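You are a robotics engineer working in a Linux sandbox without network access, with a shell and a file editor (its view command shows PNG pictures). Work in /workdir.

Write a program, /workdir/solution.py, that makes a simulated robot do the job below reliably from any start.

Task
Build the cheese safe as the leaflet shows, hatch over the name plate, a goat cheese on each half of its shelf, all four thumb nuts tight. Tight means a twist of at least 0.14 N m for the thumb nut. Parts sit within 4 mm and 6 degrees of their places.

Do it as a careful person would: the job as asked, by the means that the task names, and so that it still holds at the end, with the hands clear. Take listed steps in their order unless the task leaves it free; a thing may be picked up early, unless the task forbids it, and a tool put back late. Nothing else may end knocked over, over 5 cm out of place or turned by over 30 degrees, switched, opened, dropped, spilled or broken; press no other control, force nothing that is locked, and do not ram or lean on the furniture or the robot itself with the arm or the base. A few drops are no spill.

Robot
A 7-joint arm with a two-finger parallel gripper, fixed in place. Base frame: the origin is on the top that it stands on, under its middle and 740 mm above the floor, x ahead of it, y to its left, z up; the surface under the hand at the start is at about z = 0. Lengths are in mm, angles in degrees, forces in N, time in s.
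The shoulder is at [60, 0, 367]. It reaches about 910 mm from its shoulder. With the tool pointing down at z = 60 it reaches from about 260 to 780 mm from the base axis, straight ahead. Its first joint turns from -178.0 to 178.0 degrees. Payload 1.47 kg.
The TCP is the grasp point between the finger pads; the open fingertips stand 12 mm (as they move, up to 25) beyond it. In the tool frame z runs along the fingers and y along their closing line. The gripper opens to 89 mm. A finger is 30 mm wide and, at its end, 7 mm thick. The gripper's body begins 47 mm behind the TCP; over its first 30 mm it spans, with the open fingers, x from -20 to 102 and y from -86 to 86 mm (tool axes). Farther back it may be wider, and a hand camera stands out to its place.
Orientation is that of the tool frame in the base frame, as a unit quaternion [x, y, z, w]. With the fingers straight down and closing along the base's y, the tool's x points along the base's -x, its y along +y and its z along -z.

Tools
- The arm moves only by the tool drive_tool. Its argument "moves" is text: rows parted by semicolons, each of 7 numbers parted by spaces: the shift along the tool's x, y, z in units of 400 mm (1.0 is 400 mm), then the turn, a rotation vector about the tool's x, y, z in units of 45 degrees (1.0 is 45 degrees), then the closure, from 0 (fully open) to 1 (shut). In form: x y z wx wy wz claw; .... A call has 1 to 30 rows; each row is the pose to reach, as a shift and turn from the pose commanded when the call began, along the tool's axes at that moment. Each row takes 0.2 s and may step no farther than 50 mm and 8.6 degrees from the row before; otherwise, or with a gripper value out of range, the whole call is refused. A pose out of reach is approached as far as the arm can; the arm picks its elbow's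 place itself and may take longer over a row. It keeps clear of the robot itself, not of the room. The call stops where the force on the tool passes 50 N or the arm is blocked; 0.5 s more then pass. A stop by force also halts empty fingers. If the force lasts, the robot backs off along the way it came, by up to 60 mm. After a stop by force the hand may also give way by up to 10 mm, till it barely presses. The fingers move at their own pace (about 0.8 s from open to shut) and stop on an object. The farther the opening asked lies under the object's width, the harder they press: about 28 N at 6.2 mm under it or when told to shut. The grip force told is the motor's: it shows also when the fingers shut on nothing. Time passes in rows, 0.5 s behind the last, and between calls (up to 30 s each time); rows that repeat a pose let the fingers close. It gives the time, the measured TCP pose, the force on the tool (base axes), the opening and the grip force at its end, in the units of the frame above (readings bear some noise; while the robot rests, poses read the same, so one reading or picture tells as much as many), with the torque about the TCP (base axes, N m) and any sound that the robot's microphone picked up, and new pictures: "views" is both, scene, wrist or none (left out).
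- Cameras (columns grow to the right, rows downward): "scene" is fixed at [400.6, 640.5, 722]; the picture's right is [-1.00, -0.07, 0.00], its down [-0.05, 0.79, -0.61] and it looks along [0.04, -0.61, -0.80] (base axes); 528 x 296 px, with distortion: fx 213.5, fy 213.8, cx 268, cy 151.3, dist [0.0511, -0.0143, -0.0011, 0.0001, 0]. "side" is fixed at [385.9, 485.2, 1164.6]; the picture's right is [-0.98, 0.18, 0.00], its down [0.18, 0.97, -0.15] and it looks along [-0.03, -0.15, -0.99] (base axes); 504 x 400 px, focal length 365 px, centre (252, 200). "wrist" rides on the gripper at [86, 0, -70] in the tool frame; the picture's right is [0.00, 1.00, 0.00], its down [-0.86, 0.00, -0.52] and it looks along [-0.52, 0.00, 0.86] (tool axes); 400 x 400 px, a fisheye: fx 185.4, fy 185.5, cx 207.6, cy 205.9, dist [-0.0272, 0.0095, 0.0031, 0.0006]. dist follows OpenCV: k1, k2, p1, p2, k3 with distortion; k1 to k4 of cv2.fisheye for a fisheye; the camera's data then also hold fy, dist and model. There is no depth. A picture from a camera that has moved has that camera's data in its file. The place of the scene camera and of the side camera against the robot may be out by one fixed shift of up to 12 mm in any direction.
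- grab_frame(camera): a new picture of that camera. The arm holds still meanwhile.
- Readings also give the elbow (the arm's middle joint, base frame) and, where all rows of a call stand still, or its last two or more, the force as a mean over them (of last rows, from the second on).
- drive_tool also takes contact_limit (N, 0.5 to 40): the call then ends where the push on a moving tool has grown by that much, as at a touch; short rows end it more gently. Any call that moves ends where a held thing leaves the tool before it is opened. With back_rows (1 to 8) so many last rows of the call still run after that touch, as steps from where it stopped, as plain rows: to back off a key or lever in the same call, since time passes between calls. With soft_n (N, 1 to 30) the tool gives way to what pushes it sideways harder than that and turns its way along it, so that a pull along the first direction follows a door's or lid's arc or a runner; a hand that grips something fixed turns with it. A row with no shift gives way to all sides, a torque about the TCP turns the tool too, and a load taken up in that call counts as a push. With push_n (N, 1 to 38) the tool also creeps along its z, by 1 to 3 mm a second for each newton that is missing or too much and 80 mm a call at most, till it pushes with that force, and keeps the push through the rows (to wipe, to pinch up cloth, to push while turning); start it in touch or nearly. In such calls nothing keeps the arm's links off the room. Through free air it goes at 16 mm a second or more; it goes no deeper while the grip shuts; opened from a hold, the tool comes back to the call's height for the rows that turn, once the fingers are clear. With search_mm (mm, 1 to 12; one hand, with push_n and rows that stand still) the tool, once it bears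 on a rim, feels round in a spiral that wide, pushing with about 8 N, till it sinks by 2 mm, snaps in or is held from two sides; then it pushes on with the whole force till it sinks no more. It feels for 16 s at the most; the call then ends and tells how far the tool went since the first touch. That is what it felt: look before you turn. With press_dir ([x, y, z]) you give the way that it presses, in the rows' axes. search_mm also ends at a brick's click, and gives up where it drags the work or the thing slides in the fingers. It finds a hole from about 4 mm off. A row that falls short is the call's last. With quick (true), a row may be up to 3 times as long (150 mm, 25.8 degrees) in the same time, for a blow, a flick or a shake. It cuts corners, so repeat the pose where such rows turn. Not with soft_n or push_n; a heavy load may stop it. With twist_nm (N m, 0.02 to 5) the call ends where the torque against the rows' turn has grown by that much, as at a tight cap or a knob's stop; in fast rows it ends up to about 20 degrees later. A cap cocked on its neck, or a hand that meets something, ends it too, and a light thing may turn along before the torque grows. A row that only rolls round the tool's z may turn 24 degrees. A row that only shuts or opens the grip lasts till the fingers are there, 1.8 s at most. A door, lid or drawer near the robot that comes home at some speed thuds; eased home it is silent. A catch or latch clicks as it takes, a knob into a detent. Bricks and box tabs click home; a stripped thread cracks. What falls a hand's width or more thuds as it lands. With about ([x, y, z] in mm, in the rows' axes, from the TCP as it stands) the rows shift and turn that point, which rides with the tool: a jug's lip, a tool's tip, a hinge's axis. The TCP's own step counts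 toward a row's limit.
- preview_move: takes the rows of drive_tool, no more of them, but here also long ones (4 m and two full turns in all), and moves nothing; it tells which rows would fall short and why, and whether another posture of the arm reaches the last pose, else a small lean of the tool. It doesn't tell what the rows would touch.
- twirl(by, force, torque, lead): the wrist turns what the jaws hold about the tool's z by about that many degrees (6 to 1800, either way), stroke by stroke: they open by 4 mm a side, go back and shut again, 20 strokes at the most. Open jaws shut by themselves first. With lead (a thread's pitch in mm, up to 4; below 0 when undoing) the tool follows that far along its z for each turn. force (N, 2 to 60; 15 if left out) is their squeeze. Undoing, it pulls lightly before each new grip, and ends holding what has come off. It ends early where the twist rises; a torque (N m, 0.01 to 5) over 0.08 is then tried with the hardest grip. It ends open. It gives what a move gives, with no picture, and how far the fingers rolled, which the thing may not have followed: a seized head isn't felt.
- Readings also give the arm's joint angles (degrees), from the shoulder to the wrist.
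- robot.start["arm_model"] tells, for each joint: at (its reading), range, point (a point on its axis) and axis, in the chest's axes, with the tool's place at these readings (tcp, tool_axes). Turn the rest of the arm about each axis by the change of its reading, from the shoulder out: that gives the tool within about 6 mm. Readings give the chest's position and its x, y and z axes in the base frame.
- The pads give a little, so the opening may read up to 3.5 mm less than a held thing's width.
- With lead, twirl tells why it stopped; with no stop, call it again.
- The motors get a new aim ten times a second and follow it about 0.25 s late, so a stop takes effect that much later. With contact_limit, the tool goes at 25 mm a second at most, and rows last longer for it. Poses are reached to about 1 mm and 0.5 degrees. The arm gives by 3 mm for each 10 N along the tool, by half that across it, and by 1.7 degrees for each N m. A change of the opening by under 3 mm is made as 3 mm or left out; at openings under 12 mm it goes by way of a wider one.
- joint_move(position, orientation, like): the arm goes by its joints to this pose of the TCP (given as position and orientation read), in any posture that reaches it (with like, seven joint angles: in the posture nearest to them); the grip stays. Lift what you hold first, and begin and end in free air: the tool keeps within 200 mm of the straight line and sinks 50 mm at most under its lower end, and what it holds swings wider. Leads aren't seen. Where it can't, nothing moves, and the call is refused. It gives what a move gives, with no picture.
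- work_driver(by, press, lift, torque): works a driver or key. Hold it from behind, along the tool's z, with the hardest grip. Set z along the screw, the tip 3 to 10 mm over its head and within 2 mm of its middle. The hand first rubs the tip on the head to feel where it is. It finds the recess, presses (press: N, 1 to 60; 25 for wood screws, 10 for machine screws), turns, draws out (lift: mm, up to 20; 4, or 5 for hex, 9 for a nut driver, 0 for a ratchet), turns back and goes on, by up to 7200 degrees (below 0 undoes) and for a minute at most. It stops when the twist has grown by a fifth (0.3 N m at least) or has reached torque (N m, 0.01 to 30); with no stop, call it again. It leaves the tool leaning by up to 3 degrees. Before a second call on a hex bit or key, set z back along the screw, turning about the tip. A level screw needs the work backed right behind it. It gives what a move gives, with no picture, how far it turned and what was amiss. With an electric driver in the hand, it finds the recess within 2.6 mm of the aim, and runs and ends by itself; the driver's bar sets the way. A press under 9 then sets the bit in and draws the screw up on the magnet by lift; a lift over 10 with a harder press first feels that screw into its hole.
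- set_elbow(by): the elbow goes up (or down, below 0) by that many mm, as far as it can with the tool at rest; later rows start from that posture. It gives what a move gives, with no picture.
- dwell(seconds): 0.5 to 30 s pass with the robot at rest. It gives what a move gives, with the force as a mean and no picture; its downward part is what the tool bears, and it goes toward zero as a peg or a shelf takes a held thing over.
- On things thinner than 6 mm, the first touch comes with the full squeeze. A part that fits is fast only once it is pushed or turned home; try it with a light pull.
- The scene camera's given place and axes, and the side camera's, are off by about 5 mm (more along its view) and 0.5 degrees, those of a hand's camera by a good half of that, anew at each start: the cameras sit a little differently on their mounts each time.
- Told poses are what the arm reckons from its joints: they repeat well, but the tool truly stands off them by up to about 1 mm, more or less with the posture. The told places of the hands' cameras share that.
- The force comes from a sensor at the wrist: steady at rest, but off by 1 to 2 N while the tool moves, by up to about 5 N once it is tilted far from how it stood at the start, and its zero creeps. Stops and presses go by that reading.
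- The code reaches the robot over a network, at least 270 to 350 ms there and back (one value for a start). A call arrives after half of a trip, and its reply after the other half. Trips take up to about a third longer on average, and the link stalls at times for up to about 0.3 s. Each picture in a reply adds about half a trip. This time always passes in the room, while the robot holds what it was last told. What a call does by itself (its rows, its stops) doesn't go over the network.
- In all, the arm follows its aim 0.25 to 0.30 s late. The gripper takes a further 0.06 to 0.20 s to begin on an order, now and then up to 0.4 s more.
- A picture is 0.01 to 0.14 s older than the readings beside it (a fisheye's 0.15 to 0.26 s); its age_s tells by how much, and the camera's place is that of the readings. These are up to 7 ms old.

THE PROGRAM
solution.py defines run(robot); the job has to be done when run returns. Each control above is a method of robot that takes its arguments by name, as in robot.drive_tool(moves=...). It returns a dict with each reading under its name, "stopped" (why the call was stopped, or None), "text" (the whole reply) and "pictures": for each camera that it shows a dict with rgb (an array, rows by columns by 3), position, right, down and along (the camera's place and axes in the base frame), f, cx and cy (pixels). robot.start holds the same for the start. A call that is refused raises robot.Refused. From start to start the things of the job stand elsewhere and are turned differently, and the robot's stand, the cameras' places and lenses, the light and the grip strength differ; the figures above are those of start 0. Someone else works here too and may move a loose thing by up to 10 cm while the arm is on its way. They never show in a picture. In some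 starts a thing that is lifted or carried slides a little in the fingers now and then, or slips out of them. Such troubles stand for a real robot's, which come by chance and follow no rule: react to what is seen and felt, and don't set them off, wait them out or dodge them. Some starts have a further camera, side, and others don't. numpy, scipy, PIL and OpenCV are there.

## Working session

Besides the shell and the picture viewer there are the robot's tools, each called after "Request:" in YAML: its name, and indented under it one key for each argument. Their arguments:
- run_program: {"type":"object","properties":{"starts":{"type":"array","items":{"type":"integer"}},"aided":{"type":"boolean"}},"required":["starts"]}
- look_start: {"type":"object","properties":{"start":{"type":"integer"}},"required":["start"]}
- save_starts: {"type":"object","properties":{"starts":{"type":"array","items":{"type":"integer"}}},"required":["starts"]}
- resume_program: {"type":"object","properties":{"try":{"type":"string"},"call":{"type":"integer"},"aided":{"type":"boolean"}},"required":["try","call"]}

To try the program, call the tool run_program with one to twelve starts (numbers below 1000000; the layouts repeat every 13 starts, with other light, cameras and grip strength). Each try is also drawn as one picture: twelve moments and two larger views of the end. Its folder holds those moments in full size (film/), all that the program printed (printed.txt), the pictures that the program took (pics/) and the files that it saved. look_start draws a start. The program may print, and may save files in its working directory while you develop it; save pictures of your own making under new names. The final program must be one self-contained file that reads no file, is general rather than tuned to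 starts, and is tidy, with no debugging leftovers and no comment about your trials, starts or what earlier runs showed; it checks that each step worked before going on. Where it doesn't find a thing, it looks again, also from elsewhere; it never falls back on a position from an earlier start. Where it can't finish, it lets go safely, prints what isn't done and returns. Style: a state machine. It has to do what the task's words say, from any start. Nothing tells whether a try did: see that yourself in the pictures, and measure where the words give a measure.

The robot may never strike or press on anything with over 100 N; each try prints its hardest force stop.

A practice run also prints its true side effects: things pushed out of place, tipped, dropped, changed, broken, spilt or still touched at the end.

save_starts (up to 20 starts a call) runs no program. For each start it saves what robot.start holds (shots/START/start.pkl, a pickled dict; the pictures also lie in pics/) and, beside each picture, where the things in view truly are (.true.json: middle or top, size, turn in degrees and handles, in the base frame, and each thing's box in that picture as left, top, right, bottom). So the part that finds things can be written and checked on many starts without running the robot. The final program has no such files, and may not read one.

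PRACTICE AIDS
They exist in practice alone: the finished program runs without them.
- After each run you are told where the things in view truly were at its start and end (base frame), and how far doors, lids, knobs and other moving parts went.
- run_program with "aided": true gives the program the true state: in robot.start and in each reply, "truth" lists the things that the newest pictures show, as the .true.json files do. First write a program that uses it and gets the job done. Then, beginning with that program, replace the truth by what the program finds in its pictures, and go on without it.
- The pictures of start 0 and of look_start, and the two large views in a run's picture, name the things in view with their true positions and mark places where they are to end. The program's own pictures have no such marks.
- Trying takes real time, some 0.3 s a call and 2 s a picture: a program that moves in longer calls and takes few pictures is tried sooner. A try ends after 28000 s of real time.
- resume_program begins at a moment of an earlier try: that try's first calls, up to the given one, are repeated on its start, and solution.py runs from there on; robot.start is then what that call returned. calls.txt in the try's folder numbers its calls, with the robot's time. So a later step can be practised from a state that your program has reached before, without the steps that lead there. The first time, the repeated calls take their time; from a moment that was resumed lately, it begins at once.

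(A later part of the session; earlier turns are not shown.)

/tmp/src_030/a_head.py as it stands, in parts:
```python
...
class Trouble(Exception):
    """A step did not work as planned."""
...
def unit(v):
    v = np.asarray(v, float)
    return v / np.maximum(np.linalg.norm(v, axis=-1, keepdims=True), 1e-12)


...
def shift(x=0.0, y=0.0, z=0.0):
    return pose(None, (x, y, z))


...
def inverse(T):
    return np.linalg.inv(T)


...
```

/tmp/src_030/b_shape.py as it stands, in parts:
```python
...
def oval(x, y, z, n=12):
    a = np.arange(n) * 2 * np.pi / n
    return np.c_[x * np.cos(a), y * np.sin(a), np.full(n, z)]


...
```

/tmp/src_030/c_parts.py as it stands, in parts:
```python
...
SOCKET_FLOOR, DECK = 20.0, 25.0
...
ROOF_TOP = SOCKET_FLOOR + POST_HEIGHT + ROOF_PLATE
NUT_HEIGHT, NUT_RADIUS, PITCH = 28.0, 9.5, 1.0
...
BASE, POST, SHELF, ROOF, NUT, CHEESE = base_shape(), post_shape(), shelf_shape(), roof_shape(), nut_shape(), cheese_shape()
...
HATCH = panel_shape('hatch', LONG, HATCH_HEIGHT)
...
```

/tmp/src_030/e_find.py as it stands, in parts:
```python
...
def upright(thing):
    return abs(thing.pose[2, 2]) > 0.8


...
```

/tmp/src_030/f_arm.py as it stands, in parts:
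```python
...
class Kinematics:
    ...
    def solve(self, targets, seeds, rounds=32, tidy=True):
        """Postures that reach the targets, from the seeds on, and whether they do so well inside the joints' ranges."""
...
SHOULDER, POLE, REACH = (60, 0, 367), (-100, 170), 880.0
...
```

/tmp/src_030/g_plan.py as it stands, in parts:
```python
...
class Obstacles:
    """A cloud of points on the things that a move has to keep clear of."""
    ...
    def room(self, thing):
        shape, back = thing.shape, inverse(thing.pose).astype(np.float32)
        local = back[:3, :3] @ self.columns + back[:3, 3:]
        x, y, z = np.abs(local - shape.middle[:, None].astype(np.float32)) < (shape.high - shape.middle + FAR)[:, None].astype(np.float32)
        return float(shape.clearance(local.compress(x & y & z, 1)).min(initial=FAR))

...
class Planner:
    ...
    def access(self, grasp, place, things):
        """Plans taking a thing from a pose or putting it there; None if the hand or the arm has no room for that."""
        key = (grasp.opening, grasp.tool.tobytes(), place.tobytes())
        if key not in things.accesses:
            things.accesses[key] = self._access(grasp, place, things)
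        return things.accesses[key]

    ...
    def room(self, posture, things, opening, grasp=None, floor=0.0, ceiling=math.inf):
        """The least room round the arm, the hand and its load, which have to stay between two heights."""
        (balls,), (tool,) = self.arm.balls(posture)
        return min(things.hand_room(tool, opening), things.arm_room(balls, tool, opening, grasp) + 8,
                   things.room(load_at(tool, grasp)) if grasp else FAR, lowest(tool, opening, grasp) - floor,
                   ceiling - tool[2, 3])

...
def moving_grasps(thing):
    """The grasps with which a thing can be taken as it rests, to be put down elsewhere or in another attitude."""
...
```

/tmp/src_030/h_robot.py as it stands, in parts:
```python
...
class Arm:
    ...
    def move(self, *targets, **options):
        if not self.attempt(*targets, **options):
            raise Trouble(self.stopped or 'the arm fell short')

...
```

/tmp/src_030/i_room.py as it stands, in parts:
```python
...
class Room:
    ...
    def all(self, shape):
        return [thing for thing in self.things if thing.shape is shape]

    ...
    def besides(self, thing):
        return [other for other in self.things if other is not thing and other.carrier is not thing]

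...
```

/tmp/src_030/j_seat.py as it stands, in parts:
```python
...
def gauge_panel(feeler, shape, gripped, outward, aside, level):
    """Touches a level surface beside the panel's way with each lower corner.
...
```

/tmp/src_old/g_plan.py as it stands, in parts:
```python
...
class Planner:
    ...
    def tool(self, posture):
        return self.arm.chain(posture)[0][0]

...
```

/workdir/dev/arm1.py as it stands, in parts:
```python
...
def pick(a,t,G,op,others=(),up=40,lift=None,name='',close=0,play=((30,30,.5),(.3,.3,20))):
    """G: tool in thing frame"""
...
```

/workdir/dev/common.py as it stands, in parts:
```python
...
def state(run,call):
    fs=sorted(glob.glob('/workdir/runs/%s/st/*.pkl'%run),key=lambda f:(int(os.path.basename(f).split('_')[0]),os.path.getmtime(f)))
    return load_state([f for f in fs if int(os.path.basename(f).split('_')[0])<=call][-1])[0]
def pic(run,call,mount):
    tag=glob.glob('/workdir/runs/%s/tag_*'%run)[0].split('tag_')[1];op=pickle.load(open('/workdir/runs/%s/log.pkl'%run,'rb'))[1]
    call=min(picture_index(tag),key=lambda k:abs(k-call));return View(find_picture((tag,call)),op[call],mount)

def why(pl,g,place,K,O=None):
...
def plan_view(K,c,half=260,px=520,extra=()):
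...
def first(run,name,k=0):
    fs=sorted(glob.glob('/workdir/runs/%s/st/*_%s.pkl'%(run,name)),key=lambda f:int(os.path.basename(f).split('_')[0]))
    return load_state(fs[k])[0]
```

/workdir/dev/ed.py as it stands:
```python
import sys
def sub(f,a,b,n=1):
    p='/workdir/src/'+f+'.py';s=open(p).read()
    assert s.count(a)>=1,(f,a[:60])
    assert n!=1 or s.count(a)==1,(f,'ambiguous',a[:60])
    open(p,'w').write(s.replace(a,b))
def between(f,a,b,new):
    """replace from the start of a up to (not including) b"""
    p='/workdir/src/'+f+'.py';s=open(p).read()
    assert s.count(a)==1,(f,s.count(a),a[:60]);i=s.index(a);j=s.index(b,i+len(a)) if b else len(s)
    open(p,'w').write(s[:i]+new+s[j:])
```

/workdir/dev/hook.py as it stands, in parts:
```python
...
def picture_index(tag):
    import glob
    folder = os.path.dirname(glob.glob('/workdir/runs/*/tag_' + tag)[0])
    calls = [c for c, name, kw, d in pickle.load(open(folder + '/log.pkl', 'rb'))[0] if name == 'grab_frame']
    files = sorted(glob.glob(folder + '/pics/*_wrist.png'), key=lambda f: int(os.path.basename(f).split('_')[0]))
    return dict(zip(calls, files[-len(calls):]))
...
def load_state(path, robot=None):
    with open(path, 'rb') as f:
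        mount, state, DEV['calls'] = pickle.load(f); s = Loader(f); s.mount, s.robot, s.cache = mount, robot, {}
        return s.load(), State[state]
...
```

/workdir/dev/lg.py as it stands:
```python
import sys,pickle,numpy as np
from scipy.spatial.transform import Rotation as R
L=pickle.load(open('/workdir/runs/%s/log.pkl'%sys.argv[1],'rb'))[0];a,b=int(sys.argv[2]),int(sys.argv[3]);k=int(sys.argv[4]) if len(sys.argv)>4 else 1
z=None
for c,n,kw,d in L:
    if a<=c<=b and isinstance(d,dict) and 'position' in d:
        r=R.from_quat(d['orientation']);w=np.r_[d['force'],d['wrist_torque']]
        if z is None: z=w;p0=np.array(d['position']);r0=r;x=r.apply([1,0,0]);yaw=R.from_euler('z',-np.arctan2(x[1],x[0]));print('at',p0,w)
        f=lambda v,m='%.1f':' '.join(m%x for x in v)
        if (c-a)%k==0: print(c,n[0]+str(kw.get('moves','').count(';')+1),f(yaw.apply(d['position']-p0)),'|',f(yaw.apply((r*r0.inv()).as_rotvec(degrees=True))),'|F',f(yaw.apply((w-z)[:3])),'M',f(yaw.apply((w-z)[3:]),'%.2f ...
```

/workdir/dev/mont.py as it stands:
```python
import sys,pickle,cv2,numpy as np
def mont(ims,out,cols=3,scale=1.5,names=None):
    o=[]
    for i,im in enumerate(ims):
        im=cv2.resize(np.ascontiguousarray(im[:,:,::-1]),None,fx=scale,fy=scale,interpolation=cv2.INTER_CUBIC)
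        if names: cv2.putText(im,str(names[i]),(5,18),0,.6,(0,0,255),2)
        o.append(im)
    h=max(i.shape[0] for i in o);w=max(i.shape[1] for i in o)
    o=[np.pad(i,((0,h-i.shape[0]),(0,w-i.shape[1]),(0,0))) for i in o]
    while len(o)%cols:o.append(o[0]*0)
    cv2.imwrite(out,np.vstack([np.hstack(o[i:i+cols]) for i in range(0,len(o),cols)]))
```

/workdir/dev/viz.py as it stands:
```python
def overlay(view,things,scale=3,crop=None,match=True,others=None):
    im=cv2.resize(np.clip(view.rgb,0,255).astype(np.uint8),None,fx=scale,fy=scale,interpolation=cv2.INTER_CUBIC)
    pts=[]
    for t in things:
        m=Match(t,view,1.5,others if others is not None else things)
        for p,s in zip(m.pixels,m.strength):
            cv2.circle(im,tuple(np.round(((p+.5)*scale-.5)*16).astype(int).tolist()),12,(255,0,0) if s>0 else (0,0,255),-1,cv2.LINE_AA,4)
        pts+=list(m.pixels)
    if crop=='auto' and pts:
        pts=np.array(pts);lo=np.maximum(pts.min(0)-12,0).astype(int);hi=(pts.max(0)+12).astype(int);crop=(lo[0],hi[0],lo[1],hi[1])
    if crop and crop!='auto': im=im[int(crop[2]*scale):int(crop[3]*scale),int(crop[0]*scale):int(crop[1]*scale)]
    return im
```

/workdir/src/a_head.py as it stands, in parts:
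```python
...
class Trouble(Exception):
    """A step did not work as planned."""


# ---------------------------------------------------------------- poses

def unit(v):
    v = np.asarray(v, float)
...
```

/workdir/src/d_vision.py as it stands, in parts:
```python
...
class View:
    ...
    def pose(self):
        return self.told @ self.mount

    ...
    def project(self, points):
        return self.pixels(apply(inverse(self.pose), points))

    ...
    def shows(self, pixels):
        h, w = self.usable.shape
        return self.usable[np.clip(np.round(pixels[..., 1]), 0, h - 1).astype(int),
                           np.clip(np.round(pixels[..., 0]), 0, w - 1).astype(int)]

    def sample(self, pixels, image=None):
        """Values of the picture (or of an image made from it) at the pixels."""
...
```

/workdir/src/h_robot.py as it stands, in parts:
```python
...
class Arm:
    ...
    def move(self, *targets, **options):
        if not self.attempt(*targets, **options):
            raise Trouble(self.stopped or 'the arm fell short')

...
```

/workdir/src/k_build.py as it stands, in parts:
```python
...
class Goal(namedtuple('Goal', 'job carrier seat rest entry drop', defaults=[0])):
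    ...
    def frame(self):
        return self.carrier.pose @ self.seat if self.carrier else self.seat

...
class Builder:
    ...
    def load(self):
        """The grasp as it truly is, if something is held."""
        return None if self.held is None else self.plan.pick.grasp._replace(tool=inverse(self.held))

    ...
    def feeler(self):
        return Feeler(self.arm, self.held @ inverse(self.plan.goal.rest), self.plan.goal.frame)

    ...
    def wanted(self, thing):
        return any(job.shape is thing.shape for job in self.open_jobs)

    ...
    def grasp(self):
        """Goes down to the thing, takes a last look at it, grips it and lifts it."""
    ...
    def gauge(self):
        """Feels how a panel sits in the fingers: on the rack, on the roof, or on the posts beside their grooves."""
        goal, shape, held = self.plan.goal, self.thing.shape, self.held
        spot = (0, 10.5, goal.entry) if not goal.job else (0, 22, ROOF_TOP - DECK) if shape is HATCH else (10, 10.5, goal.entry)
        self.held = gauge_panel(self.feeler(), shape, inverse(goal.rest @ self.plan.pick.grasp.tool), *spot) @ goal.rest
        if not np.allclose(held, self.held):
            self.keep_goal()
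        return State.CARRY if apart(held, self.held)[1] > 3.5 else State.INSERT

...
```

```bash
cd /workdir; cat > /tmp/e.py <<'E'
exec(open('/workdir/dev/ed.py').read())
sub('a_head','''    """A step did not work as planned."""
''','''    """A step did not work as planned."""


class OutOfReach(Trouble):
    """The arm could not take the tool where it was wanted."""
''')
sub('h_robot',"raise Trouble(self.stopped or 'the arm fell short')","raise Trouble(self.stopped) if self.stopped else OutOfReach('the arm fell short')")
between('k_build',"        goal, shape, held = self.plan.goal, self.thing.shape, self.held\n","        if not np.allclose(held, self.held):","""        arm, goal, shape, held, hover = self.arm, self.plan.goal, self.thing.shape, self.held, self.arm.tool
        aside = math.copysign(10.5, goal.frame[:3, 1] @ (goal.frame[:3, 3] - SHOULDER))
        spot = (0, aside, goal.entry) if not goal.job else (0, 22, ROOF_TOP - DECK) if shape is HATCH else (10, aside, goal.entry)
        try:
            self.held = gauge_panel(self.feeler(), shape, inverse(goal.rest @ self.plan.pick.grasp.tool), *spot) @ goal.rest
        except OutOfReach:
            arm.move(shift(z=max(0, hover[2, 3] - arm.tool[2, 3])) @ arm.tool, hover, step=6)
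""")
E
python /tmp/e.py; cat > dev/t89.py <<'E'
exec(open('/workdir/dev/common.py').read())
b=state('030_start85',255);b=state('030_start85',379)
pl=b.planner;pl.arm.shunned=[]
th=min(b.room.all(POST),key=lambda t:math.dist(t.middle,(177,89,15)));print(th.pose.round(2))
K=b.room.besides(th);O=Obstacles(K)
print(Counter(why(pl,g,th.pose,K,O) for g in moving_grasps(th)))
for kind in (moving_grasps,dragging_grasps):
  n=0
  for g in kind(th):
    a=pl.access(g,th.pose,O)
    if a and n<14:
        n+=1;T=th.pose@g.tool
        print(kind.__name__[:4],T[:3,3].round(),T[:3,2].round(2),'op',g.opening,'gc %.1f ac %.1f cr %.1f %.1f'%(g.cost,a.cost,a.loaded.cramped,a.empty.cramped),a.loaded.posture.round(),a.loaded.tools[-1][:3,3].round())
im=plan_view(K,(200,80),220,480,[th.skin]);v=pic('030_start85',379,b.arm.mount)
cv2.imwrite('v/a.png',np.hstack([im,cv2.resize(v.rgb.clip(0,255).astype(np.uint8),(480,480))])[:,:,::-1])
E
OMP_NUM_THREADS=1 python dev/t89.py
```

```text
[[ -0.    -0.02   1.   104.38]
 [  0.     1.     0.02  88.44]
 [ -1.     0.    -0.    15.88]
 [  0.     0.     0.     1.  ]]
Counter({'stand': 88, 'table': 60, 'ok': 22, 'tray': 21, 'loaded': 10, 'self': 8, 'arm': 7, 'lift': 4})
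movi [185.  90.  33.] [-0.34 -0.   -0.94] op 46.0 gc 0.3 ac 6.3 cr 4.1 0.0 [ 40.   6.  -7. 173.  34.  21.  -1.] [185.  90.  53.]
movi [185.  90.  33.] [-0.34 -0.   -0.94] op 37.0 gc 1.3 ac 6.3 cr 4.1 0.0 [ 40.   6.  -7. 173.  34.  21.  -1.] [185.  90.  53.]
movi [185.  90.  33.] [-0.34 -0.   -0.94] op 46.0 gc 0.3 ac 6.9 cr 4.1 0.6 [  23.   30.   -6.  146. -159.  -25.   -4.] [185.  90.  53.]
movi [191.  90.  34.] [-0.58 -0.01 -0.82] op 46.0 gc 0.6 ac 6.3 cr 4.1 0.6 [ -34.   23.   45.  161.  -14.   38. -153.] [191.  90.  54.]
movi [185.  90.  33.] [-0.34 -0.   -0.94] op 37.0 gc 1.3 ac 6.9 cr 4.1 0.6 [  23.   30.   -6.  146. -159.  -25.   -4.] [185.  90.  53.]
movi [191.  90.  34.] [-0.58 -0.01 -0.82] op 37.0 gc 1.6 ac 6.3 cr 4.1 0.6 [ -34.   23.   45.  161.  -14.   38. -153.] [191.  90.  54.]
movi [202.  90.  29.] [-0.  0. -1.] op 46.0 gc 0.0 ac 7.5 cr 4.1 0.0 [  36.   16.    8.  160.  151.   -4. -109.] [202.  90.  49.]
movi [210.  90.  33.] [-0.34 -0.   -0.94] op 46.0 gc 0.3 ac 6.0 cr 4.1 0.0 [ 34.   8.  -5. 169.  27.  23.   1.] [210.  90.  53.]
movi [202.  90.  29.] [-0.  0. -1.] op 37.0 gc 1.0 ac 7.5 cr 4.1 0.0 [  36.   16.    8.  160.  151.   -4. -109.] [202.  90.  49.]
movi [210.  90.  33.] [-0.34 -0.   -0.94] op 37.0 gc 1.3 ac 6.0 cr 4.1 0.0 [ 34.   8.  -5. 169.  27.  23.   1.] [210.  90.  53.]
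movi [210.  90.  33.] [-0.34 -0.   -0.94] op 46.0 gc 0.3 ac 6.8 cr 4.1 0.0 [ -29.   12.   46.  170.   -8.   21. -156.] [210.  90.  53.]
movi [216.  90.  34.] [-0.58 -0.01 -0.82] op 46.0 gc 0.6 ac 6.1 cr 4.1 0.0 [ -33.   25.   43.  157.  -15.   41. -153.] [216.  90.  54.]
movi [210.  90.  33.] [-0.34 -0.   -0.94] op 37.0 gc 1.3 ac 6.8 cr 4.1 0.1 [ -29.   12.   46.  170.   -8.   21. -156.] [210.  90.  53.]
movi [216.  90.  34.] [-0.58 -0.01 -0.82] op 37.0 gc 1.6 ac 6.1 cr 4.1 0.0 [ -33.   25.   43.  157.  -15.   41. -153.] [216.  90.  54.]
drag [185.  90.  38.] [-0.34 -0.   -0.94] op 37 gc 0.3 ac 5.4 cr 4.1 0.0 [ 39.   4.  -6. 174.  30.  22.   1.] [185.  90.  58.]
drag [185.  90.  38.] [-0.34 -0.   -0.94] op 37 gc 0.3 ac 5.9 cr 4.1 0.6 [  24.   29.   -6.  146. -159.  -26.   -4.] [185.  90.  58.]
drag [191.  90.  39.] [-0.58 -0.01 -0.82] op 37 gc 0.4 ac 6.2 cr 4.1 0.0 [ 23.  14.  -1. 161.  20.  40.   2.] [191.  90.  59.]
drag [191.  90.  39.] [-0.58 -0.01 -0.82] op 37 gc 0.4 ac 5.4 cr 4.1 0.8 [ -35.   22.   47.  162.  -13.   39. -154.] [191.  90.  59.]
drag [194.  90.  38.] [-0.71 -0.01 -0.71] op 37 gc 0.4 ac 6.4 cr 4.1 0.7 [ -33.   32.   43.  152.  -15.   50. -152.] [194.  90.  58.]
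drag [185.  90.  43.] [-0.34 -0.   -0.94] op 37 gc 0.5 ac 5.4 cr 4.1 0.0 [ 37.   2.  -6. 174.  27.  23.   4.] [185.  90.  63.]
drag [185.  90.  43.] [-0.34 -0.   -0.94] op 37 gc 0.5 ac 5.9 cr 4.1 0.7 [  24.   28.   -7.  147. -159.  -27.   -3.] [185.  90.  63.]
drag [191.  90.  44.] [-0.58 -0.01 -0.82] op 37 gc 0.6 ac 4.5 cr 4.1 0.0 [ 23.  12.  -1. 162.  19.  41.   3.] [191.  90.  64.]
drag [191.  90.  44.] [-0.58 -0.01 -0.82] op 37 gc 0.6 ac 5.5 cr 4.1 0.7 [ -37.   21.   50.  162.  -11.   40. -155.] [191.  90.  64.]
drag [194.  90.  43.] [-0.71 -0.01 -0.71] op 37 gc 0.7 ac 6.3 cr 4.1 0.0 [ -35.   31.   45.  153.  -15.   51. -152.] [194.  90.  63.]
drag [185.  90.  48.] [-0.34 -0.   -0.94] op 37 gc 1.0 ac 5.5 cr 4.1 0.0 [ 35.  -0.  -5. 175.  24.  25.   6.] [185.  90.  68.]
drag [185.  90.  48.] [-0.34 -0.   -0.94] op 37 gc 1.0 ac 5.9 cr 4.1 0.7 [  25.   27.   -7.  147. -160.  -27.   -3.] [185.  90.  68.]
drag [191.  90.  49.] [-0.58 -0.01 -0.82] op 37 gc 1.5 ac 4.5 cr 4.1 0.0 [ 23.  11.  -1. 162.  19.  42.   3.] [191.  90.  69.]
drag [191.  90.  49.] [-0.58 -0.01 -0.82] op 37 gc 1.5 ac 5.6 cr 4.1 0.0 [ -38.   19.   51.  162.   -9.   41. -156.] [191.  90.  69.]
```

View /workdir/v/a.png

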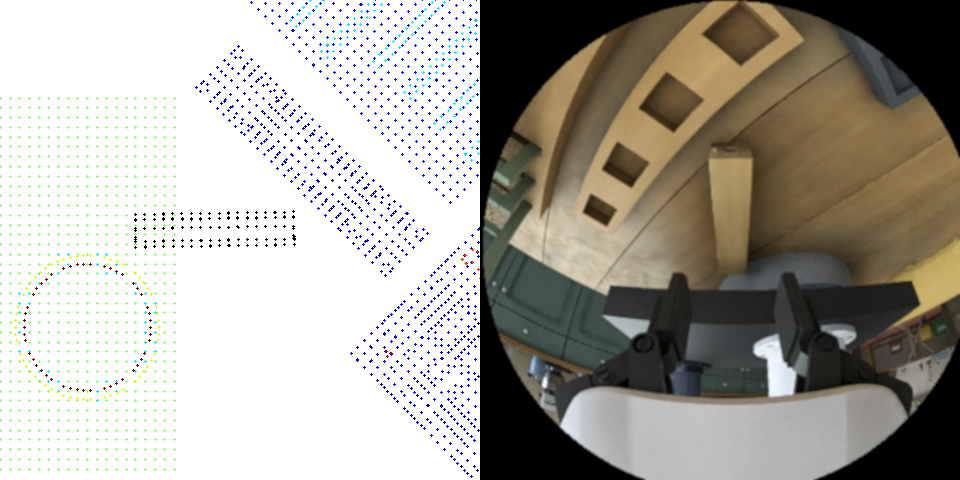

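```bash
cd /workdir; cat > /tmp/e.py <<'E'
exec(open('/workdir/dev/ed.py').read())
between('g_plan',"        for detour, direction in enumerate((Z, Z + 0.6 * outward","            postures, good = self.arm.solve(np.array(tools)","""        courses = [[direction] * 14 for direction in (Z, Z + 0.6 * outward, Z - 0.6 * outward, -first[-1][:3, 2], Z + 1.5 * outward)]
        courses += [[outward + 0.15 * Z] * n + [Z + 0.3 * outward] * (15 - n) for n in (3, 5)]  # from under something
        for detour, course in enumerate(courses):
            tools = first + [shift(*offset) @ first[-1] for offset in np.cumsum(20 * unit(np.array(course)), 0)]
""")
E
python /tmp/e.py; OMP_NUM_THREADS=1 python dev/t89.py | head -16 | tail -11;  grep -v '^[A-Z]* call' runs/030_start87/trace.txt | cut -c1-150 | awk '/plan roof/{f=1} f' | grep -vE 'refind|carrier' | head -70
```

```text
movi [160.  89.  33.] [-0.34 -0.   -0.94] op 46.0 gc 0.3 ac 6.9 cr 0.9 0.0 [  -6.   30.   44.  128.  168.  -47. -134.] [251. 170. 145.]
movi [160.  89.  33.] [-0.34 -0.   -0.94] op 37.0 gc 1.3 ac 6.9 cr 0.9 0.1 [  -6.   30.   44.  128.  168.  -47. -134.] [251. 170. 145.]
movi [160.  89.  33.] [-0.34 -0.   -0.94] op 46.0 gc 0.3 ac 4.9 cr 0.0 0.0 [  44.    9.  -15.  127. -167.  -63.   20.] [247. 167. 254.]
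movi [166.  89.  34.] [-0.58 -0.01 -0.82] op 46.0 gc 0.6 ac 5.3 cr 0.5 0.1 [ -49.    9.   77.  142.    8.   67. -156.] [267. 176. 184.]
movi [169.  89.  34.] [-0.71 -0.01 -0.71] op 46.0 gc 0.8 ac 4.8 cr 0.0 0.0 [ -66.   -7.   89.  133.   20.   91. -169.] [259. 164. 254.]
movi [160.  89.  33.] [-0.34 -0.   -0.94] op 37.0 gc 1.3 ac 4.9 cr 0.0 0.0 [  44.    9.  -15.  127. -167.  -63.   20.] [247. 167. 254.]
movi [166.  89.  34.] [-0.58 -0.01 -0.82] op 37.0 gc 1.6 ac 5.3 cr 0.5 0.1 [ -49.    9.   77.  142.    8.   67. -156.] [267. 176. 184.]
movi [169.  89.  34.] [-0.71 -0.01 -0.71] op 37.0 gc 1.8 ac 4.8 cr 0.0 0.0 [ -66.   -7.   89.  133.   20.   91. -169.] [259. 164. 254.]
movi [177.  90.  30.] [-0.  0. -1.] op 46.0 gc 0.0 ac 9.6 cr 2.4 1.4 [  48.   19.  -15.  143. -165.  -19. -161.] [260. 153.  84.]
movi [185.  90.  33.] [-0.34 -0.   -0.94] op 46.0 gc 0.3 ac 4.4 cr 0.0 0.0 [ 46. -20. -17. 147.   5.  69.  27.] [280. 158. 254.]
movi [177.  90.  30.] [-0.  0. -1.] op 37.0 gc 1.0 ac 9.6 cr 2.4 1.4 [  48.   19.  -15.  143. -165.  -19. -161.] [260. 153.  84.]
  [1309] plan roof roof cost 0.4 (0 0 40 180 0 0) (285 -360 166)
  [1320] sight 0.75 (0.14 0.39 0.03 0.06 -0.19 0.19)
  [1327] last look 0.94 (0.3 0.1)
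  [1330] grip 13.6 22.8 (0.1 0.1 0.1 0 0.02 -0.02)
  [1336] in hand 0.87 (0.32 0.08 -0.75 0.09 0.14 -0.03) 13.6 (0.87 0.87 0.6 0.86 0.87 0.16 0.2 0.14 0.13)
  [1338] in hand 0.84 (0.38 0.06 -0.62 0.01 0.04 -0.01) 13.6 (0.84 0.84 0.6 0.82 0.84 0.15 0.22 0.15 0.15)
  [1363] rest True -0.2 (0.9 1.2 7)
  [1363] seat True height -0.2 (0.07 0.07 0 0.05 -0.1 0) (0.9 1.2 7)
  [1367] placed roof 0.88 (0.19 -0.05 -0.02 -0 -0 0.03)
  [1375] plan nut None cost 5.3 (-17.99 -0.01 12.97 -0.02 89.9 0.02) (70 -410 9)
  [1379] last look 0.78 (0.6 1.2)
  [1382] grip 19.7 23.5 (0 0 0.1 0.01 0 0)
  [1410] rest True -0.9 (0.3 -0 1.6)
  [1410] seat True height -0.9 (0 0 0 0 0 -0) (0.3 -0 1.6)
  [1418] plan nut None cost 6.7 (-22.21 -0 30.06 -159.64 -0.01 -83.16) (60 -440 0)
  [1423] last look 0.65 (0.3 0.7)
  [1426] grip 18.7 23.3 (0 0.2 0.2 -0.01 0.01 0.01)
  [1453] rest True 0.7 (-0.1 0.6 3.1)
  [1453] seat True height 0.7 (0 -0 -0 0 0 -0) (-0.1 0.6 3.1)
  [1463] plan nut front left nut cost 1.2 (0 0 32 180 0 0) (348 -449 175)
  [1469] last look 0.82 (0.6 0)
  [1471] centre 70
  [1476] grip 18.7 22.9 (0.1 0 0 -0.01 0.01 0)
  [1488] pull 3.7 -0.3
  [1516] nut at True 5.61 (0.29 1.6 4.72) (0 0) (-0.82 0.06) 20 310
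  [1526] pull 1.9 -3.39
  [1529] twirl 1110 (-7.6 33.4 -56.6 109.4 33.2 56 171) (0.3 -0.2 0.6 0.02 0 0) 1.99
  [1531] stopped twirl the twist at the wrist rose to the torque asked for
  [1531] twirl 723 (-31.7 22.7 -27.8 111.3 13.3 49 20.8) (0.5 -0.2 0.7 0.04 0.03 0) 2.12
  [1533] stopped twirl the twist at the wrist rose to the torque asked for
  [1533] twirl 160 (-31.7 22.6 -27.8 111.5 13.5 48.9 20.6) (0.5 -0.1 0.6 0.02 0.02 -0.02) 0.11
  [1536] placed nut 0.69 (0.9 0.8 -0.95 -0.09 0.01 0)
  [1542] plan nut None cost 4.1 (-19.97 0 36.1 0.01 145 -0) (60 -440 0)
  [1547] last look 0.78 (0.9 1.5)
  [1550] grip 19.7 22.9 (-0.3 0.1 -0.2 -0.03 -0.01 0.03)
  [1578] rest True 0.7 (0.2 0.7 2.8)
  [1578] seat True height 0.7 (0 -0 0 -0 -0 -0) (0.2 0.7 2.8)
  [1589] plan nut front right nut cost 1.2 (0 0 32 180 0 0) (348 -269 174)
  [1594] last look 0.83 (0.6 0)
  [1596] centre 65
  [1597] grip 19.7 22.7 (0 0.1 0.3 0 0 0)
  [1609] pull 3.7 -0.04
  [1637] nut at True 7.23 (0.39 1.7 3.12) (0 0) (-0.13 0.23) 30 300
  [1646] pull 1 -1.65
  [1649] twirl 1070 (-30.9 -3.3 -12.5 142.2 -0.2 41.1 156.8) (0.4 -0.1 0.6 0.02 -0.01 -0.03) 4.54
  [1651] stopped twirl the twist at the wrist rose to the torque asked for
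  [1651] twirl 772 (-22.6 -2.6 -20.8 141.5 -0.8 42 -13.6) (0.3 -0.2 0.4 0.04 -0.03 -0.04) 2.95
  [1653] twirl 179 (-22.2 -2.6 -21.1 141.5 -1.3 41.9 -15.6) (0.2 -0.2 0.5 0.05 -0.05 -0.04) 0.31
  [1655] stopped twirl the twist at the wrist rose to the torque asked for
  [1655] twirl 1 (-22.2 -2.6 -20.9 141.5 -1.6 41.8 -11.3) (0.2 0 0.6 0 -0.03 -0.05) 0.01
  [1658] placed nut 0.7 (0.6 0.26 -0.59 -0.04 -0.04 -0.04)
  [1663] plan nut None cost 5.1 (-22.21 -0 30.04 -159.6 -0 -83.22) (60 -440 0)
  [1669] last look 0.8 (0.4 1.8)
  [1672] grip 20.1 23 (0 0 0.1 0.01 -0.01 -0.01)
  [1674] stopped drive_tool stopped in row 7: the held thing left the tool; the commanded pose is now the measured one
grasp: stopped in row 7: the held thing left the tool; the commanded pose is now the measured one
  [1689] plan nut back right nut cost 0.7 (0 0 32 180 0 0) (223 -270 174)
  [1693] last look 0.72 (0.8 0)
  [1695] centre 205
  [1700] grip 19 22.6 (0 0.1 -0.1 0 0 0)
  [1713] pull 3.7 -0.17
  [1739] nut at True 9.19 (1.14 0.9 5.81) (0 0) (0 -0) 20 315
  [1751] pull 3.7 -0.19
  [1760] nut at True 9.24 (1.1 0.76 3.12) (-1.8 0) (-1.8 -0) 20 315
  [1772] pull 3.7 0.02
  [1781] nut at True 9.29 (1.63 1.03 5.61) (0 -1.8) (0 -1.8) 20 315
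  [1793] pull 3.7 0.21
  [1802] nut at True 9.29 (1.47 1.03 6.23) (0 1.8) (0 1.8) 20 315
  [1814] pull 3.7 0.03
  [1823] nut at True 8.89 (1.4 0.98 5.79) (1.8 0) (1.8 0) 20 315
```

```bash
cd /workdir; grep -v '^[A-Z]* call' runs/030_start87/trace.txt | cut -c1-150 | awk '/\[1674\]/{f=1} f' | grep -E 'refind|plan|^[a-z]|seat|stopped' | head -30; grep -n -A14 'def nut_shape' src/c_parts.py; grep -n -B2 -A22 '^def variants' src/e_find.py; python - <<'E'
exec(open('/workdir/dev/common.py').read())
run='030_start87';b=state(run,1689);th=b.thing;ims=[]
tag=glob.glob('/workdir/runs/%s/tag_*'%run)[0].split('tag_')[1];I=picture_index(tag)
C=[c for c in I if 1675<c<1694];print(C)
def crop(v,p):
    u=v.project(np.array([p]))[0].round().astype(int);im=np.pad(v.rgb,((40,40),(40,40),(0,0)))[u[1]+10:u[1]+70,u[0]+10:u[0]+70];return cv2.resize(im.clip(0,255).astype(np.uint8),(200,200),interpolation=cv2.INTER_CUBIC)
ims=[crop(pic(run,c,b.arm.mount),th.middle) for c in C[-6:]]
b2=state(run,1589);ims2=[crop(pic(run,c,b.arm.mount),b2.thing.middle) for c in [c for c in I if 1579<c<1595]]
ims2+= [ims2[0]*0]*(len(ims)-len(ims2))
cv2.imwrite('v/a.png',np.vstack([np.hstack(ims),np.hstack(ims2)])[:,:,::-1])
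E
```

```text
  [1674] stopped drive_tool stopped in row 7: the held thing left the tool; the commanded pose is now the measured one
grasp: stopped in row 7: the held thing left the tool; the commanded pose is now the measured one
  [1685] refind nut 0.64 (493.9 -349.9 13.9) (57 96)
  [1689] refind nut 0.78 (495.2 -349.5 14) (27.9 180)
  [1689] plan nut back right nut cost 0.7 (0 0 32 180 0 0) (223 -270 174)
thread: the thread does not take the nut
thread: the thread does not take the nut
  [2165] seat True height 2.8 (-0 0 -0 -0 0 -0) (0.1 0.3 1.9)
  [2175] refind nut 0.65 (60.6 -440.9 13.9) (1.1 0)
  [2175] plan nut back right nut cost 1.3 (0 0 32 180 0 0) (223 -270 176)
thread: the thread does not take the nut
thread: the thread does not take the nut
  [2654] seat True height 1.9 (0 0 0 0 0 -0) (0.1 0.8 3)
  [2664] refind nut 0.72 (60.3 -440.6 13.9) (0.7 0)
  [2664] plan nut back right nut cost 1.3 (0 0 32 180 0 0) (223 -270 176)
thread: the thread does not take the nut
  [3071] stopped drive_tool stopped in row 11: the force on the tool passed its limit at 50 N (the readings are from after the stop); the 
thread: stopped in row 11: the force on the tool passed its limit at 50 N (the readings are from after the stop); the commanded pose is now the measur
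85:def nut_shape():
86-    s, neck, rim = Shape('nut', 2.5, 'brassy'), 11.5, NUT_HEIGHT - 1
87-    for radius, z0, z1 in ((7.8, 0, neck + 1), (NUT_RADIUS, neck, rim), (NUT_RADIUS - 1, neck, NUT_HEIGHT)):
88-        s.cylinder(0, 0, radius, z0, z1)
89-    s.sides(0, 0, 7.8, 0, neck)
90-    s.sides(0, 0, NUT_RADIUS, neck, rim)
91-    for radius, z in ((7.8, 0), (NUT_RADIUS, neck), (NUT_RADIUS, rim), (NUT_RADIUS - 1, NUT_HEIGHT)):
92-        s.ring(0, 0, radius, z, 16)
93-    s.mirrors = [turn(Z, a) for a in range(0, 360, 30)]
94-    return s.finish()
95-
96-
97-def cheese_shape():
98-    s = Shape('cheese', 4, 'pale')
99-    s.cylinder(0, 0, 25, 5, 25)
126-
127-
128:def variants(thing):
129-    """The poses that a coarse search cannot tell from the thing's."""
130-    shape, T = thing.shape, thing.pose
131-    if shape is POST:
132-        return [T @ turn(Z, a) for a in range(0, 360, 90)]
133-    if shape in (ROOF, SHELF):
134-        return [T, T @ turn(Z, 180)]
135-    if shape is NUT:
136-        x, y, z = thing.middle
137-        z -= NUT_HEIGHT / 2 if upright(thing) else NUT_RADIUS
138-        ground = flat(x, y, 0, z if z > 5 else 0)
139-        return ([ground @ turn(Z, yaw) @ lying(NUT, NUT_RADIUS) for yaw in range(0, 360, 30)]
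140-                + [ground @ lying(NUT, NUT_HEIGHT / 2, tilt) for tilt in (0, 180)])
141-    return [T]
142-
143-
144-def turned_to_grooves(post, views, others):
145-    """An upright post's pose, turned by quarter turns until its grooves are where the views show darker or lighter stripes."""
146-    across, marks = np.r_[-9.5, -8.3, np.linspace(-4.6, 4.6, 9), 8.3, 9.5], np.zeros(4)
147-    strips = [([(12.9, POST_HEIGHT)], Z, 1)] + [([(15, z + i) for i in range(0, 25, 4)], X, 0.3) for z in range(10, 120, 25)]
148-    for side, view, (rows, normal, trust) in itertools.product(range(4), views, strips):
149-        T = post.pose @ turn(Z, 90 * side)
150-        points = apply(T, [(x, y, z) for x, z in rows for y in across])
[1680, 1682, 1685, 1687, 1689, 1693]
```

View /workdir/v/a.png

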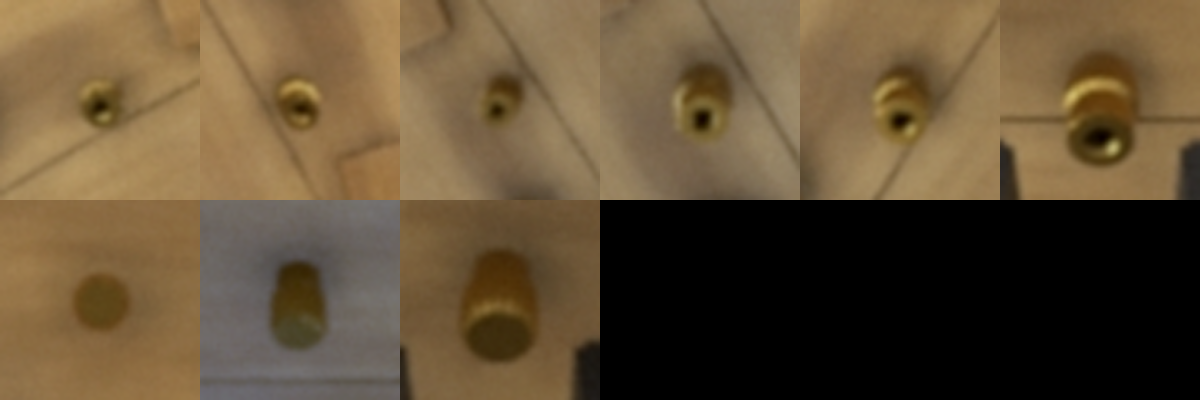

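```bash
cd /workdir; grep -n -A4 'def upright\|^def oval\|^def lying\|    def shows\|    def sample' src/*.py | cut -d- -f3- | cut -c1-170; cat > dev/t90.py <<'E'
exec(open('/workdir/dev/common.py').read())
import re
def shade(nut,views):
    top=nut.middle+NUT_HEIGHT/2*Z;out=[]
    for v in views:
        hole,rim=v.project(top+np.vstack([oval(r,r,0,8) for r in (0.7,2)])),v.project(top+oval(5.5,5.5,0,12))
        if v.shows(rim).all(): out.append(v.sample(hole)[:,0].min()/np.median(v.sample(rim)[:,0]))
    return np.round(out,2)
for run in sorted(glob.glob('/workdir/runs/030_*')):
    run=os.path.basename(run);out=[]
    for l in open('/workdir/runs/%s/trace.txt'%run):
        m=re.match(r'  \[(\d+)\] refind nut (\S+) \(\S+ \S+ (\S+)\)',l)
        if m and float(m[2])>0.55 and 12.5<float(m[3])<15.5 or m and 20<float(m[3])<24:
            c=int(m[1]);F=glob.glob('/workdir/runs/%s/st/%d_GRASP.pkl'%(run,c))
            if F:
                b=load_state(F[0])[0]
                if upright(b.thing) or abs(b.thing.pose[2,2])>.9: out.append('%s%s'%('+' if b.thing.pose[2,2]>0 else '-',shade(b.thing,b.views)))
    print(run[4:],' '.join(out),flush=True)
E
OMP_NUM_THREADS=1 timeout 550 python dev/t90.py; python dev/lg.py 030_start87 3064 3071
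```

```text
src/b_shape.py:135:def oval(x, y, z, n=12):
    a = np.arange(n) * 2 * np.pi / n
    return np.c_[x * np.cos(a), y * np.sin(a), np.full(n, z)]



src/d_vision.py:102:    def shows(self, pixels):
        h, w = self.usable.shape
        return self.usable[np.clip(np.round(pixels[..., 1]), 0, h - 1).astype(int),
                           np.clip(np.round(pixels[..., 0]), 0, w - 1).astype(int)]

src/d_vision.py:107:    def sample(self, pixels, image=None):
        """Values of the picture (or of an image made from it) at the pixels."""
        image = self.rgb if image is None else image
        grid = np.asarray(pixels, np.float32).reshape(-1, 2)
        n, width = len(grid), 1024

src/e_find.py:88:def lying(shape, height, tilt=90.0):
    """The pose of a thing on its side, its z axis along x, its middle at that height over the origin."""
    return shift(z=height) @ turn(Y, tilt) @ shift(*-shape.middle)


src/e_find.py:93:def upright(thing):
    return abs(thing.pose[2, 2]) > 0.8


def spot_shape(colour, inside, outside, z):
start78 
start80 +[0.96 0.94] +[0.97 0.94] +[0.96 1.01] +[0.97 0.98] +[0.99 0.97]
start82 +[0.95 0.94] +[0.98 0.97]
start83 +[0.96 0.98] +[0.98 0.96] +[0.98 0.99] +[0.96 0.97]
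start84 +[0.93 0.99] +[0.98 0.98] +[0.91 0.98] +[1.   0.97] +[0.99 0.98]
start85 
start86 +[1.   0.99] +[0.97 0.99] +[0.98 0.99] +[0.99 0.98]
start87 +[0.98 0.93] +[0.98 0.96] +[0.22 0.22] +[0.38 0.34] +[0.39 0.35]
start88 +[0.94 0.95] +[0.98 0.98] +[1. 1.] +[0.97 0.99]
start89 +[0.99 0.99] +[0.98 0.95] +[0.98 0.95] +[0.93 0.92]
start90 +[1.   0.99] +[0.98 0.98] +[0.98 0.98] +[0.98 0.98]
start92 
at [ 221.4 -271.1  224.5] [ 1.2   0.5   0.2  -0.07  0.11 -0.07]
3064 d1 0.0 0.0 0.0 | 0.0 0.0 0.0 |F 0.0 0.0 0.0 M 0.00 0.00 0.00 18.7 
3065 d1 0.2 0.1 1.3 | 0.0 0.0 0.0 |F 0.2 0.1 0.1 M 0.01 0.04 0.00 18.7 
3066 d1 -0.3 0.0 1.8 | 0.0 0.0 0.0 |F 0.1 0.3 0.0 M -0.04 0.03 0.00 18.7 
3067 d1 -0.1 0.1 2.8 | 0.0 0.0 0.0 |F 0.1 0.1 0.0 M -0.01 0.04 -0.01 18.7 
3068 d1 -1.0 0.4 -0.4 | 0.0 0.0 0.0 |F 0.8 0.3 3.9 M -0.02 0.02 -0.01 18.7 
3069 d1 -0.1 -0.6 1.7 | 0.0 -0.1 -0.5 |F 0.4 0.1 0.3 M 0.01 0.05 -0.01 18.7 
3070 d30 -1.4 -5.0 1.7 | -1.6 -0.6 173.4 |F 0.3 0.1 0.2 M -0.01 0.06 -0.01 18.7 
3071 d27 -2.2 -5.0 1.8 | 1.7 0.6 -133.3 |F 1.0 -0.7 3.0 M -0.01 0.00 -0.01 15.3 stopped in row 11: the force o
```

```bash
cd /workdir; grep -v '^[A-Z]* call' runs/030_start90/trace.txt | cut -c1-150 | awk '/plan roof/{f=1} f' | grep -E 'refind|plan|^[a-z]|leads' | tail -24; echo; grep -v '^[A-Z]* call' runs/030_start82/trace.txt | cut -c1-150 | grep -E 'plan|^[a-z]|!!' | awk '/plan roof/{f=1} f' | head -20; grep -hc 'left the tool' runs/030_start*/trace.txt | tr '\n' ' '
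```

```text
  [1702] plan nut None cost 4.7 (-22.2 0.03 30.05 159.59 -0.1 83.18) (540 160 0)
  [1743] refind nut 0.79 (539.3 161.1 13.9) (1.3 90)
  [1743] plan nut front right nut cost 0.7 (0 0 32 180 0 0) (401 91 175)
  [1820] refind nut 0.79 (419.2 126.6 9.8) (1.4 0.5)
  [1820] plan nut None cost 4.2 (-19.87 -0.02 36.18 -0.08 145.25 0.02) (520 160 0)
  [1863] refind nut 0.83 (519.1 160.7 14) (1.1 150)
  [1863] plan nut back left nut cost 0.8 (0 0 32 180 0 0) (442 -124 175)
no part of this step can be taken
  [1994] leads nut ((0.05 (-75 -393 10)) (0.77 (449 -170 9)) (0.29 (145 -397 9)) (0.03 (-75 -353 10)) (0.03 (40 -398 10)) (0.03 (17 -393 10)) (0.03 (2
  [2002] refind nut 0.73 (450.4 -169.4 9.6) (29.3 176.3)
no part of this step can be taken
  [2063] leads nut ((0.78 (449 -170 9)) (0.05 (-80 -398 10)) (0.25 (151 -393 9)) (0.25 (-79 -160 9)) (0.03 (-23 -393 10)) (0.03 (-43 -393 10)) (0.03 (
  [2071] refind nut 0.72 (450.1 -169.5 9.4) (1.3 3.8)
no part of this step can be taken
  [2132] leads nut ((0.05 (-80 -398 10)) (0.27 (151 -394 9)) (0.72 (449 -170 10)) (0.03 (45 -395 10)) (0.03 (60 -398 10)) (0.03 (-80 -340 10)) (0.03 (
  [2139] refind nut 0.75 (450.1 -169.4 9.4) (29.2 177.9)
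no part of this step can be taken
  [2196] leads nut ((0.05 (-75 -400 10)) (0.28 (147 -404 9)) (0.73 (450 -170 9)) (0.27 (-73 -155 10)) (0.03 (17 -393 10)) (0.03 (42 -395 10)) (0.03 (-
  [2204] refind nut 0.73 (449.6 -169.5 9.4) (27.9 166.7)
no part of this step can be taken
  [2262] leads nut ((0.05 (-75 -393 10)) (0.75 (450 -169 9)) (0.28 (143 -387 9)) (0.03 (67 -393 10)) (0.03 (-25 -398 10)) (0.03 (20 -398 10)) (0.03 (4
  [2271] refind nut 0.74 (449.9 -169.4 9.4) (27.7 179.2)
no part of this step can be taken
not done: back right nut, hatch

  [1309] plan roof roof cost 0.0 (0 0 40 0 180 0) (457 197 166)
  [1371] plan nut None cost 4.9 (-21.74 13.72 14.03 82.43 42.96 42.84) (-130 410 9)
  [1413] plan nut None cost 4.5 (-16.08 -0.01 39.11 -0.04 160.18 0.01) (-100 420 0)
  [1455] plan nut front left nut cost 2.0 (0 0 32 127.28 127.28 0) (553 250 175)
  [1532] plan nut None cost 5.0 (-21.56 -0.01 24.45 -147.57 -0.02 -103.05) (400 -26 9)
  [1576] plan nut None cost 4.6 (-19.99 -0 36.08 -0 144.94 0) (420 -60 0)
  [1624] plan nut front right nut cost 1.9 (0 0 32 155.88 90 0) (375 270 175)
  [1708] plan nut None cost 5.2 (-20.99 8.2 13.94 77.51 54.19 54.41) (-110 410 9)
grasp: stopped in row 4: the held thing left the tool; the commanded pose is now the measured one
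  [1733] plan nut None cost 5.3 (-21.03 8.17 13.92 77.45 54.2 54.5) (-110 410 9)
carry: the held thing left the tool; the commanded pose is now the measured one
the nut is lost from sight
not done: back right nut, back left nut, hatch
2 0 7 0 0 2 0 2 3 0 6 0 
```

```bash
cd /workdir; for s in 78 80 82 83 84 85 86 87 88 89 90 92; do awk -v s=$s '/ plan /{p=$0} / grip /{g=$3} /^[a-z]*:.*left the tool/{print s, substr(p,1,90), g, substr($0,1,26)}' runs/030_start$s/trace.txt; done; grep -c ' plan ' runs/030_start*/trace.txt | cut -d: -f2 | tr '\n' ' '; python - <<'E'
import pickle,numpy as np
for s,a,b in ((87,3069,3071),(82,1738,1748)):
  L=pickle.load(open('/workdir/runs/030_start%d/log.pkl'%s,'rb'))[0]
  for c,n,kw,d in L:
    if a<=c<=b and isinstance(d,dict) and 'position' in d: print(s,c,n[:5],np.round(d['position']),np.round(d['joint angles']).astype(int),d['opening'],d.get('heard'),(d['stopped'] or '')[:200])
E
grep -v '^[A-Z]* call' runs/030_start90/trace.txt | grep -E 'refind nut' | head -8
```

```text
78   [786] plan cheese right cheese cost 3.5 (-0 4.41 29.97 120.95 120.95 -12.71) (315 185 99 49.1 carry: stopped in row 1: t
82   [858] plan cheese left cheese cost 3.9 (-0 -4.41 29.97 -120.95 -120.95 -12.71) (502 193  49.1 grasp: stopped in row 1: t
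82   [1708] plan nut None cost 5.2 (-20.99 8.2 13.94 77.51 54.19 54.41) (-110 410 9) 28.9 grasp: stopped in row 4: t
82   [1733] plan nut None cost 5.3 (-21.03 8.17 13.92 77.45 54.2 54.5) (-110 410 9) 29.2 carry: the held thing left
85   [263] plan post None cost 1.7 (17.67 0 105.64 -0 -110 0) (140 440 0) 30 grasp: stopped in row 6: t
87   [1663] plan nut None cost 5.1 (-22.21 -0 30.04 -159.6 -0 -83.22) (60 -440 0) 20.1 grasp: stopped in row 7: t
88   [1634] plan nut None cost 6.1 (-20 -0 33.07 -0 144.92 0) (460 -180 0) 18.8 grasp: stopped in row 7: t
90   [1381] plan nut None cost 4.5 (-21.04 -8.19 14.01 -77.62 54.36 -54.32) (70 450 9) 29.2 carry: the held thing left
90   [1610] plan nut None cost 5.7 (-22.33 0.02 29.97 159.46 -0.06 83.46) (580 -200 0) 19.3 grasp: stopped in row 5: t
90   [1674] plan nut front right nut cost 0.6 (0 0 32 180 0 0) (401 91 175) 18.7 grasp: stopped in row 18: 
28 28 24 27 29 6 27 26 30 28 29 19 87 3069 drive [ 222. -271.  226.] [-103  -29   45  155   26   50  146] 18.7 None 
87 3070 drive [ 226. -268.  226.] [-70 -22  12 156   6  46 -12] 18.7 None 
87 3071 drive [ 226. -269.  226.] [-62 -21   4 155   1  46 -61] 15.3 None stopped in row 11: the force on the tool passed its limit at 50 N (the readings are from after the stop); the commanded pose is now the measured one
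82 1739 drive [489. 405.  65.] [43 61  0 66  1 74 -1] 42.4 None 
82 1740 drive [481. 397.  31.] [43 62  0 69  1 68 -1] 42.4 None 
82 1741 drive [481. 397.  31.] [43 62  0 69  1 68 -1] 29.2 None 
82 1742 drive [481. 397.  31.] [43 62  0 69  1 68 -1] 29.2 None 
82 1743 drive [480. 398. 251.] [43 44  1 64  0 92  0] 29.2 None 
82 1744 joint [183. 520. 268.] [ 48  28  30  93   0  74 -57] 29.2 None 
82 1745 joint [-115.  424.  252.] [  52   11   59  122   -1   56 -113] 0.0 thud the held thing left the tool; the commanded pose is now the measured one
82 1746 drive [-116.  424.  253.] [  52   11   59  122   -1   56 -113] 0.0 thud 
82 1747 joint [-120.  420.  205.] [  70   11   44  129  -11   44 -119] 0.0 None 
  [95] refind nut 0.8 (600.5 -73.8 9.5) (0.3 3)
  [102] refind nut 0.83 (453.9 185.9 9.8) (3.1 6.4)
  [109] refind nut 0.83 (512.2 72.9 9.8) (3.8 7.4)
  [113] refind nut 0.81 (545 102.8 9.6) (1.3 0.4)
  [1381] refind nut 0.81 (511.9 73.1 9.5) (0.8 2.1)
  [1399] refind nut 0.79 (417.9 126 9.6) (107.2 97.7)
  [1403] refind nut 0.84 (453.8 186 9.5) (0.4 0.6)
  [1445] refind nut 0.82 (77.6 459.7 9.4) (1.7 2.8)
```

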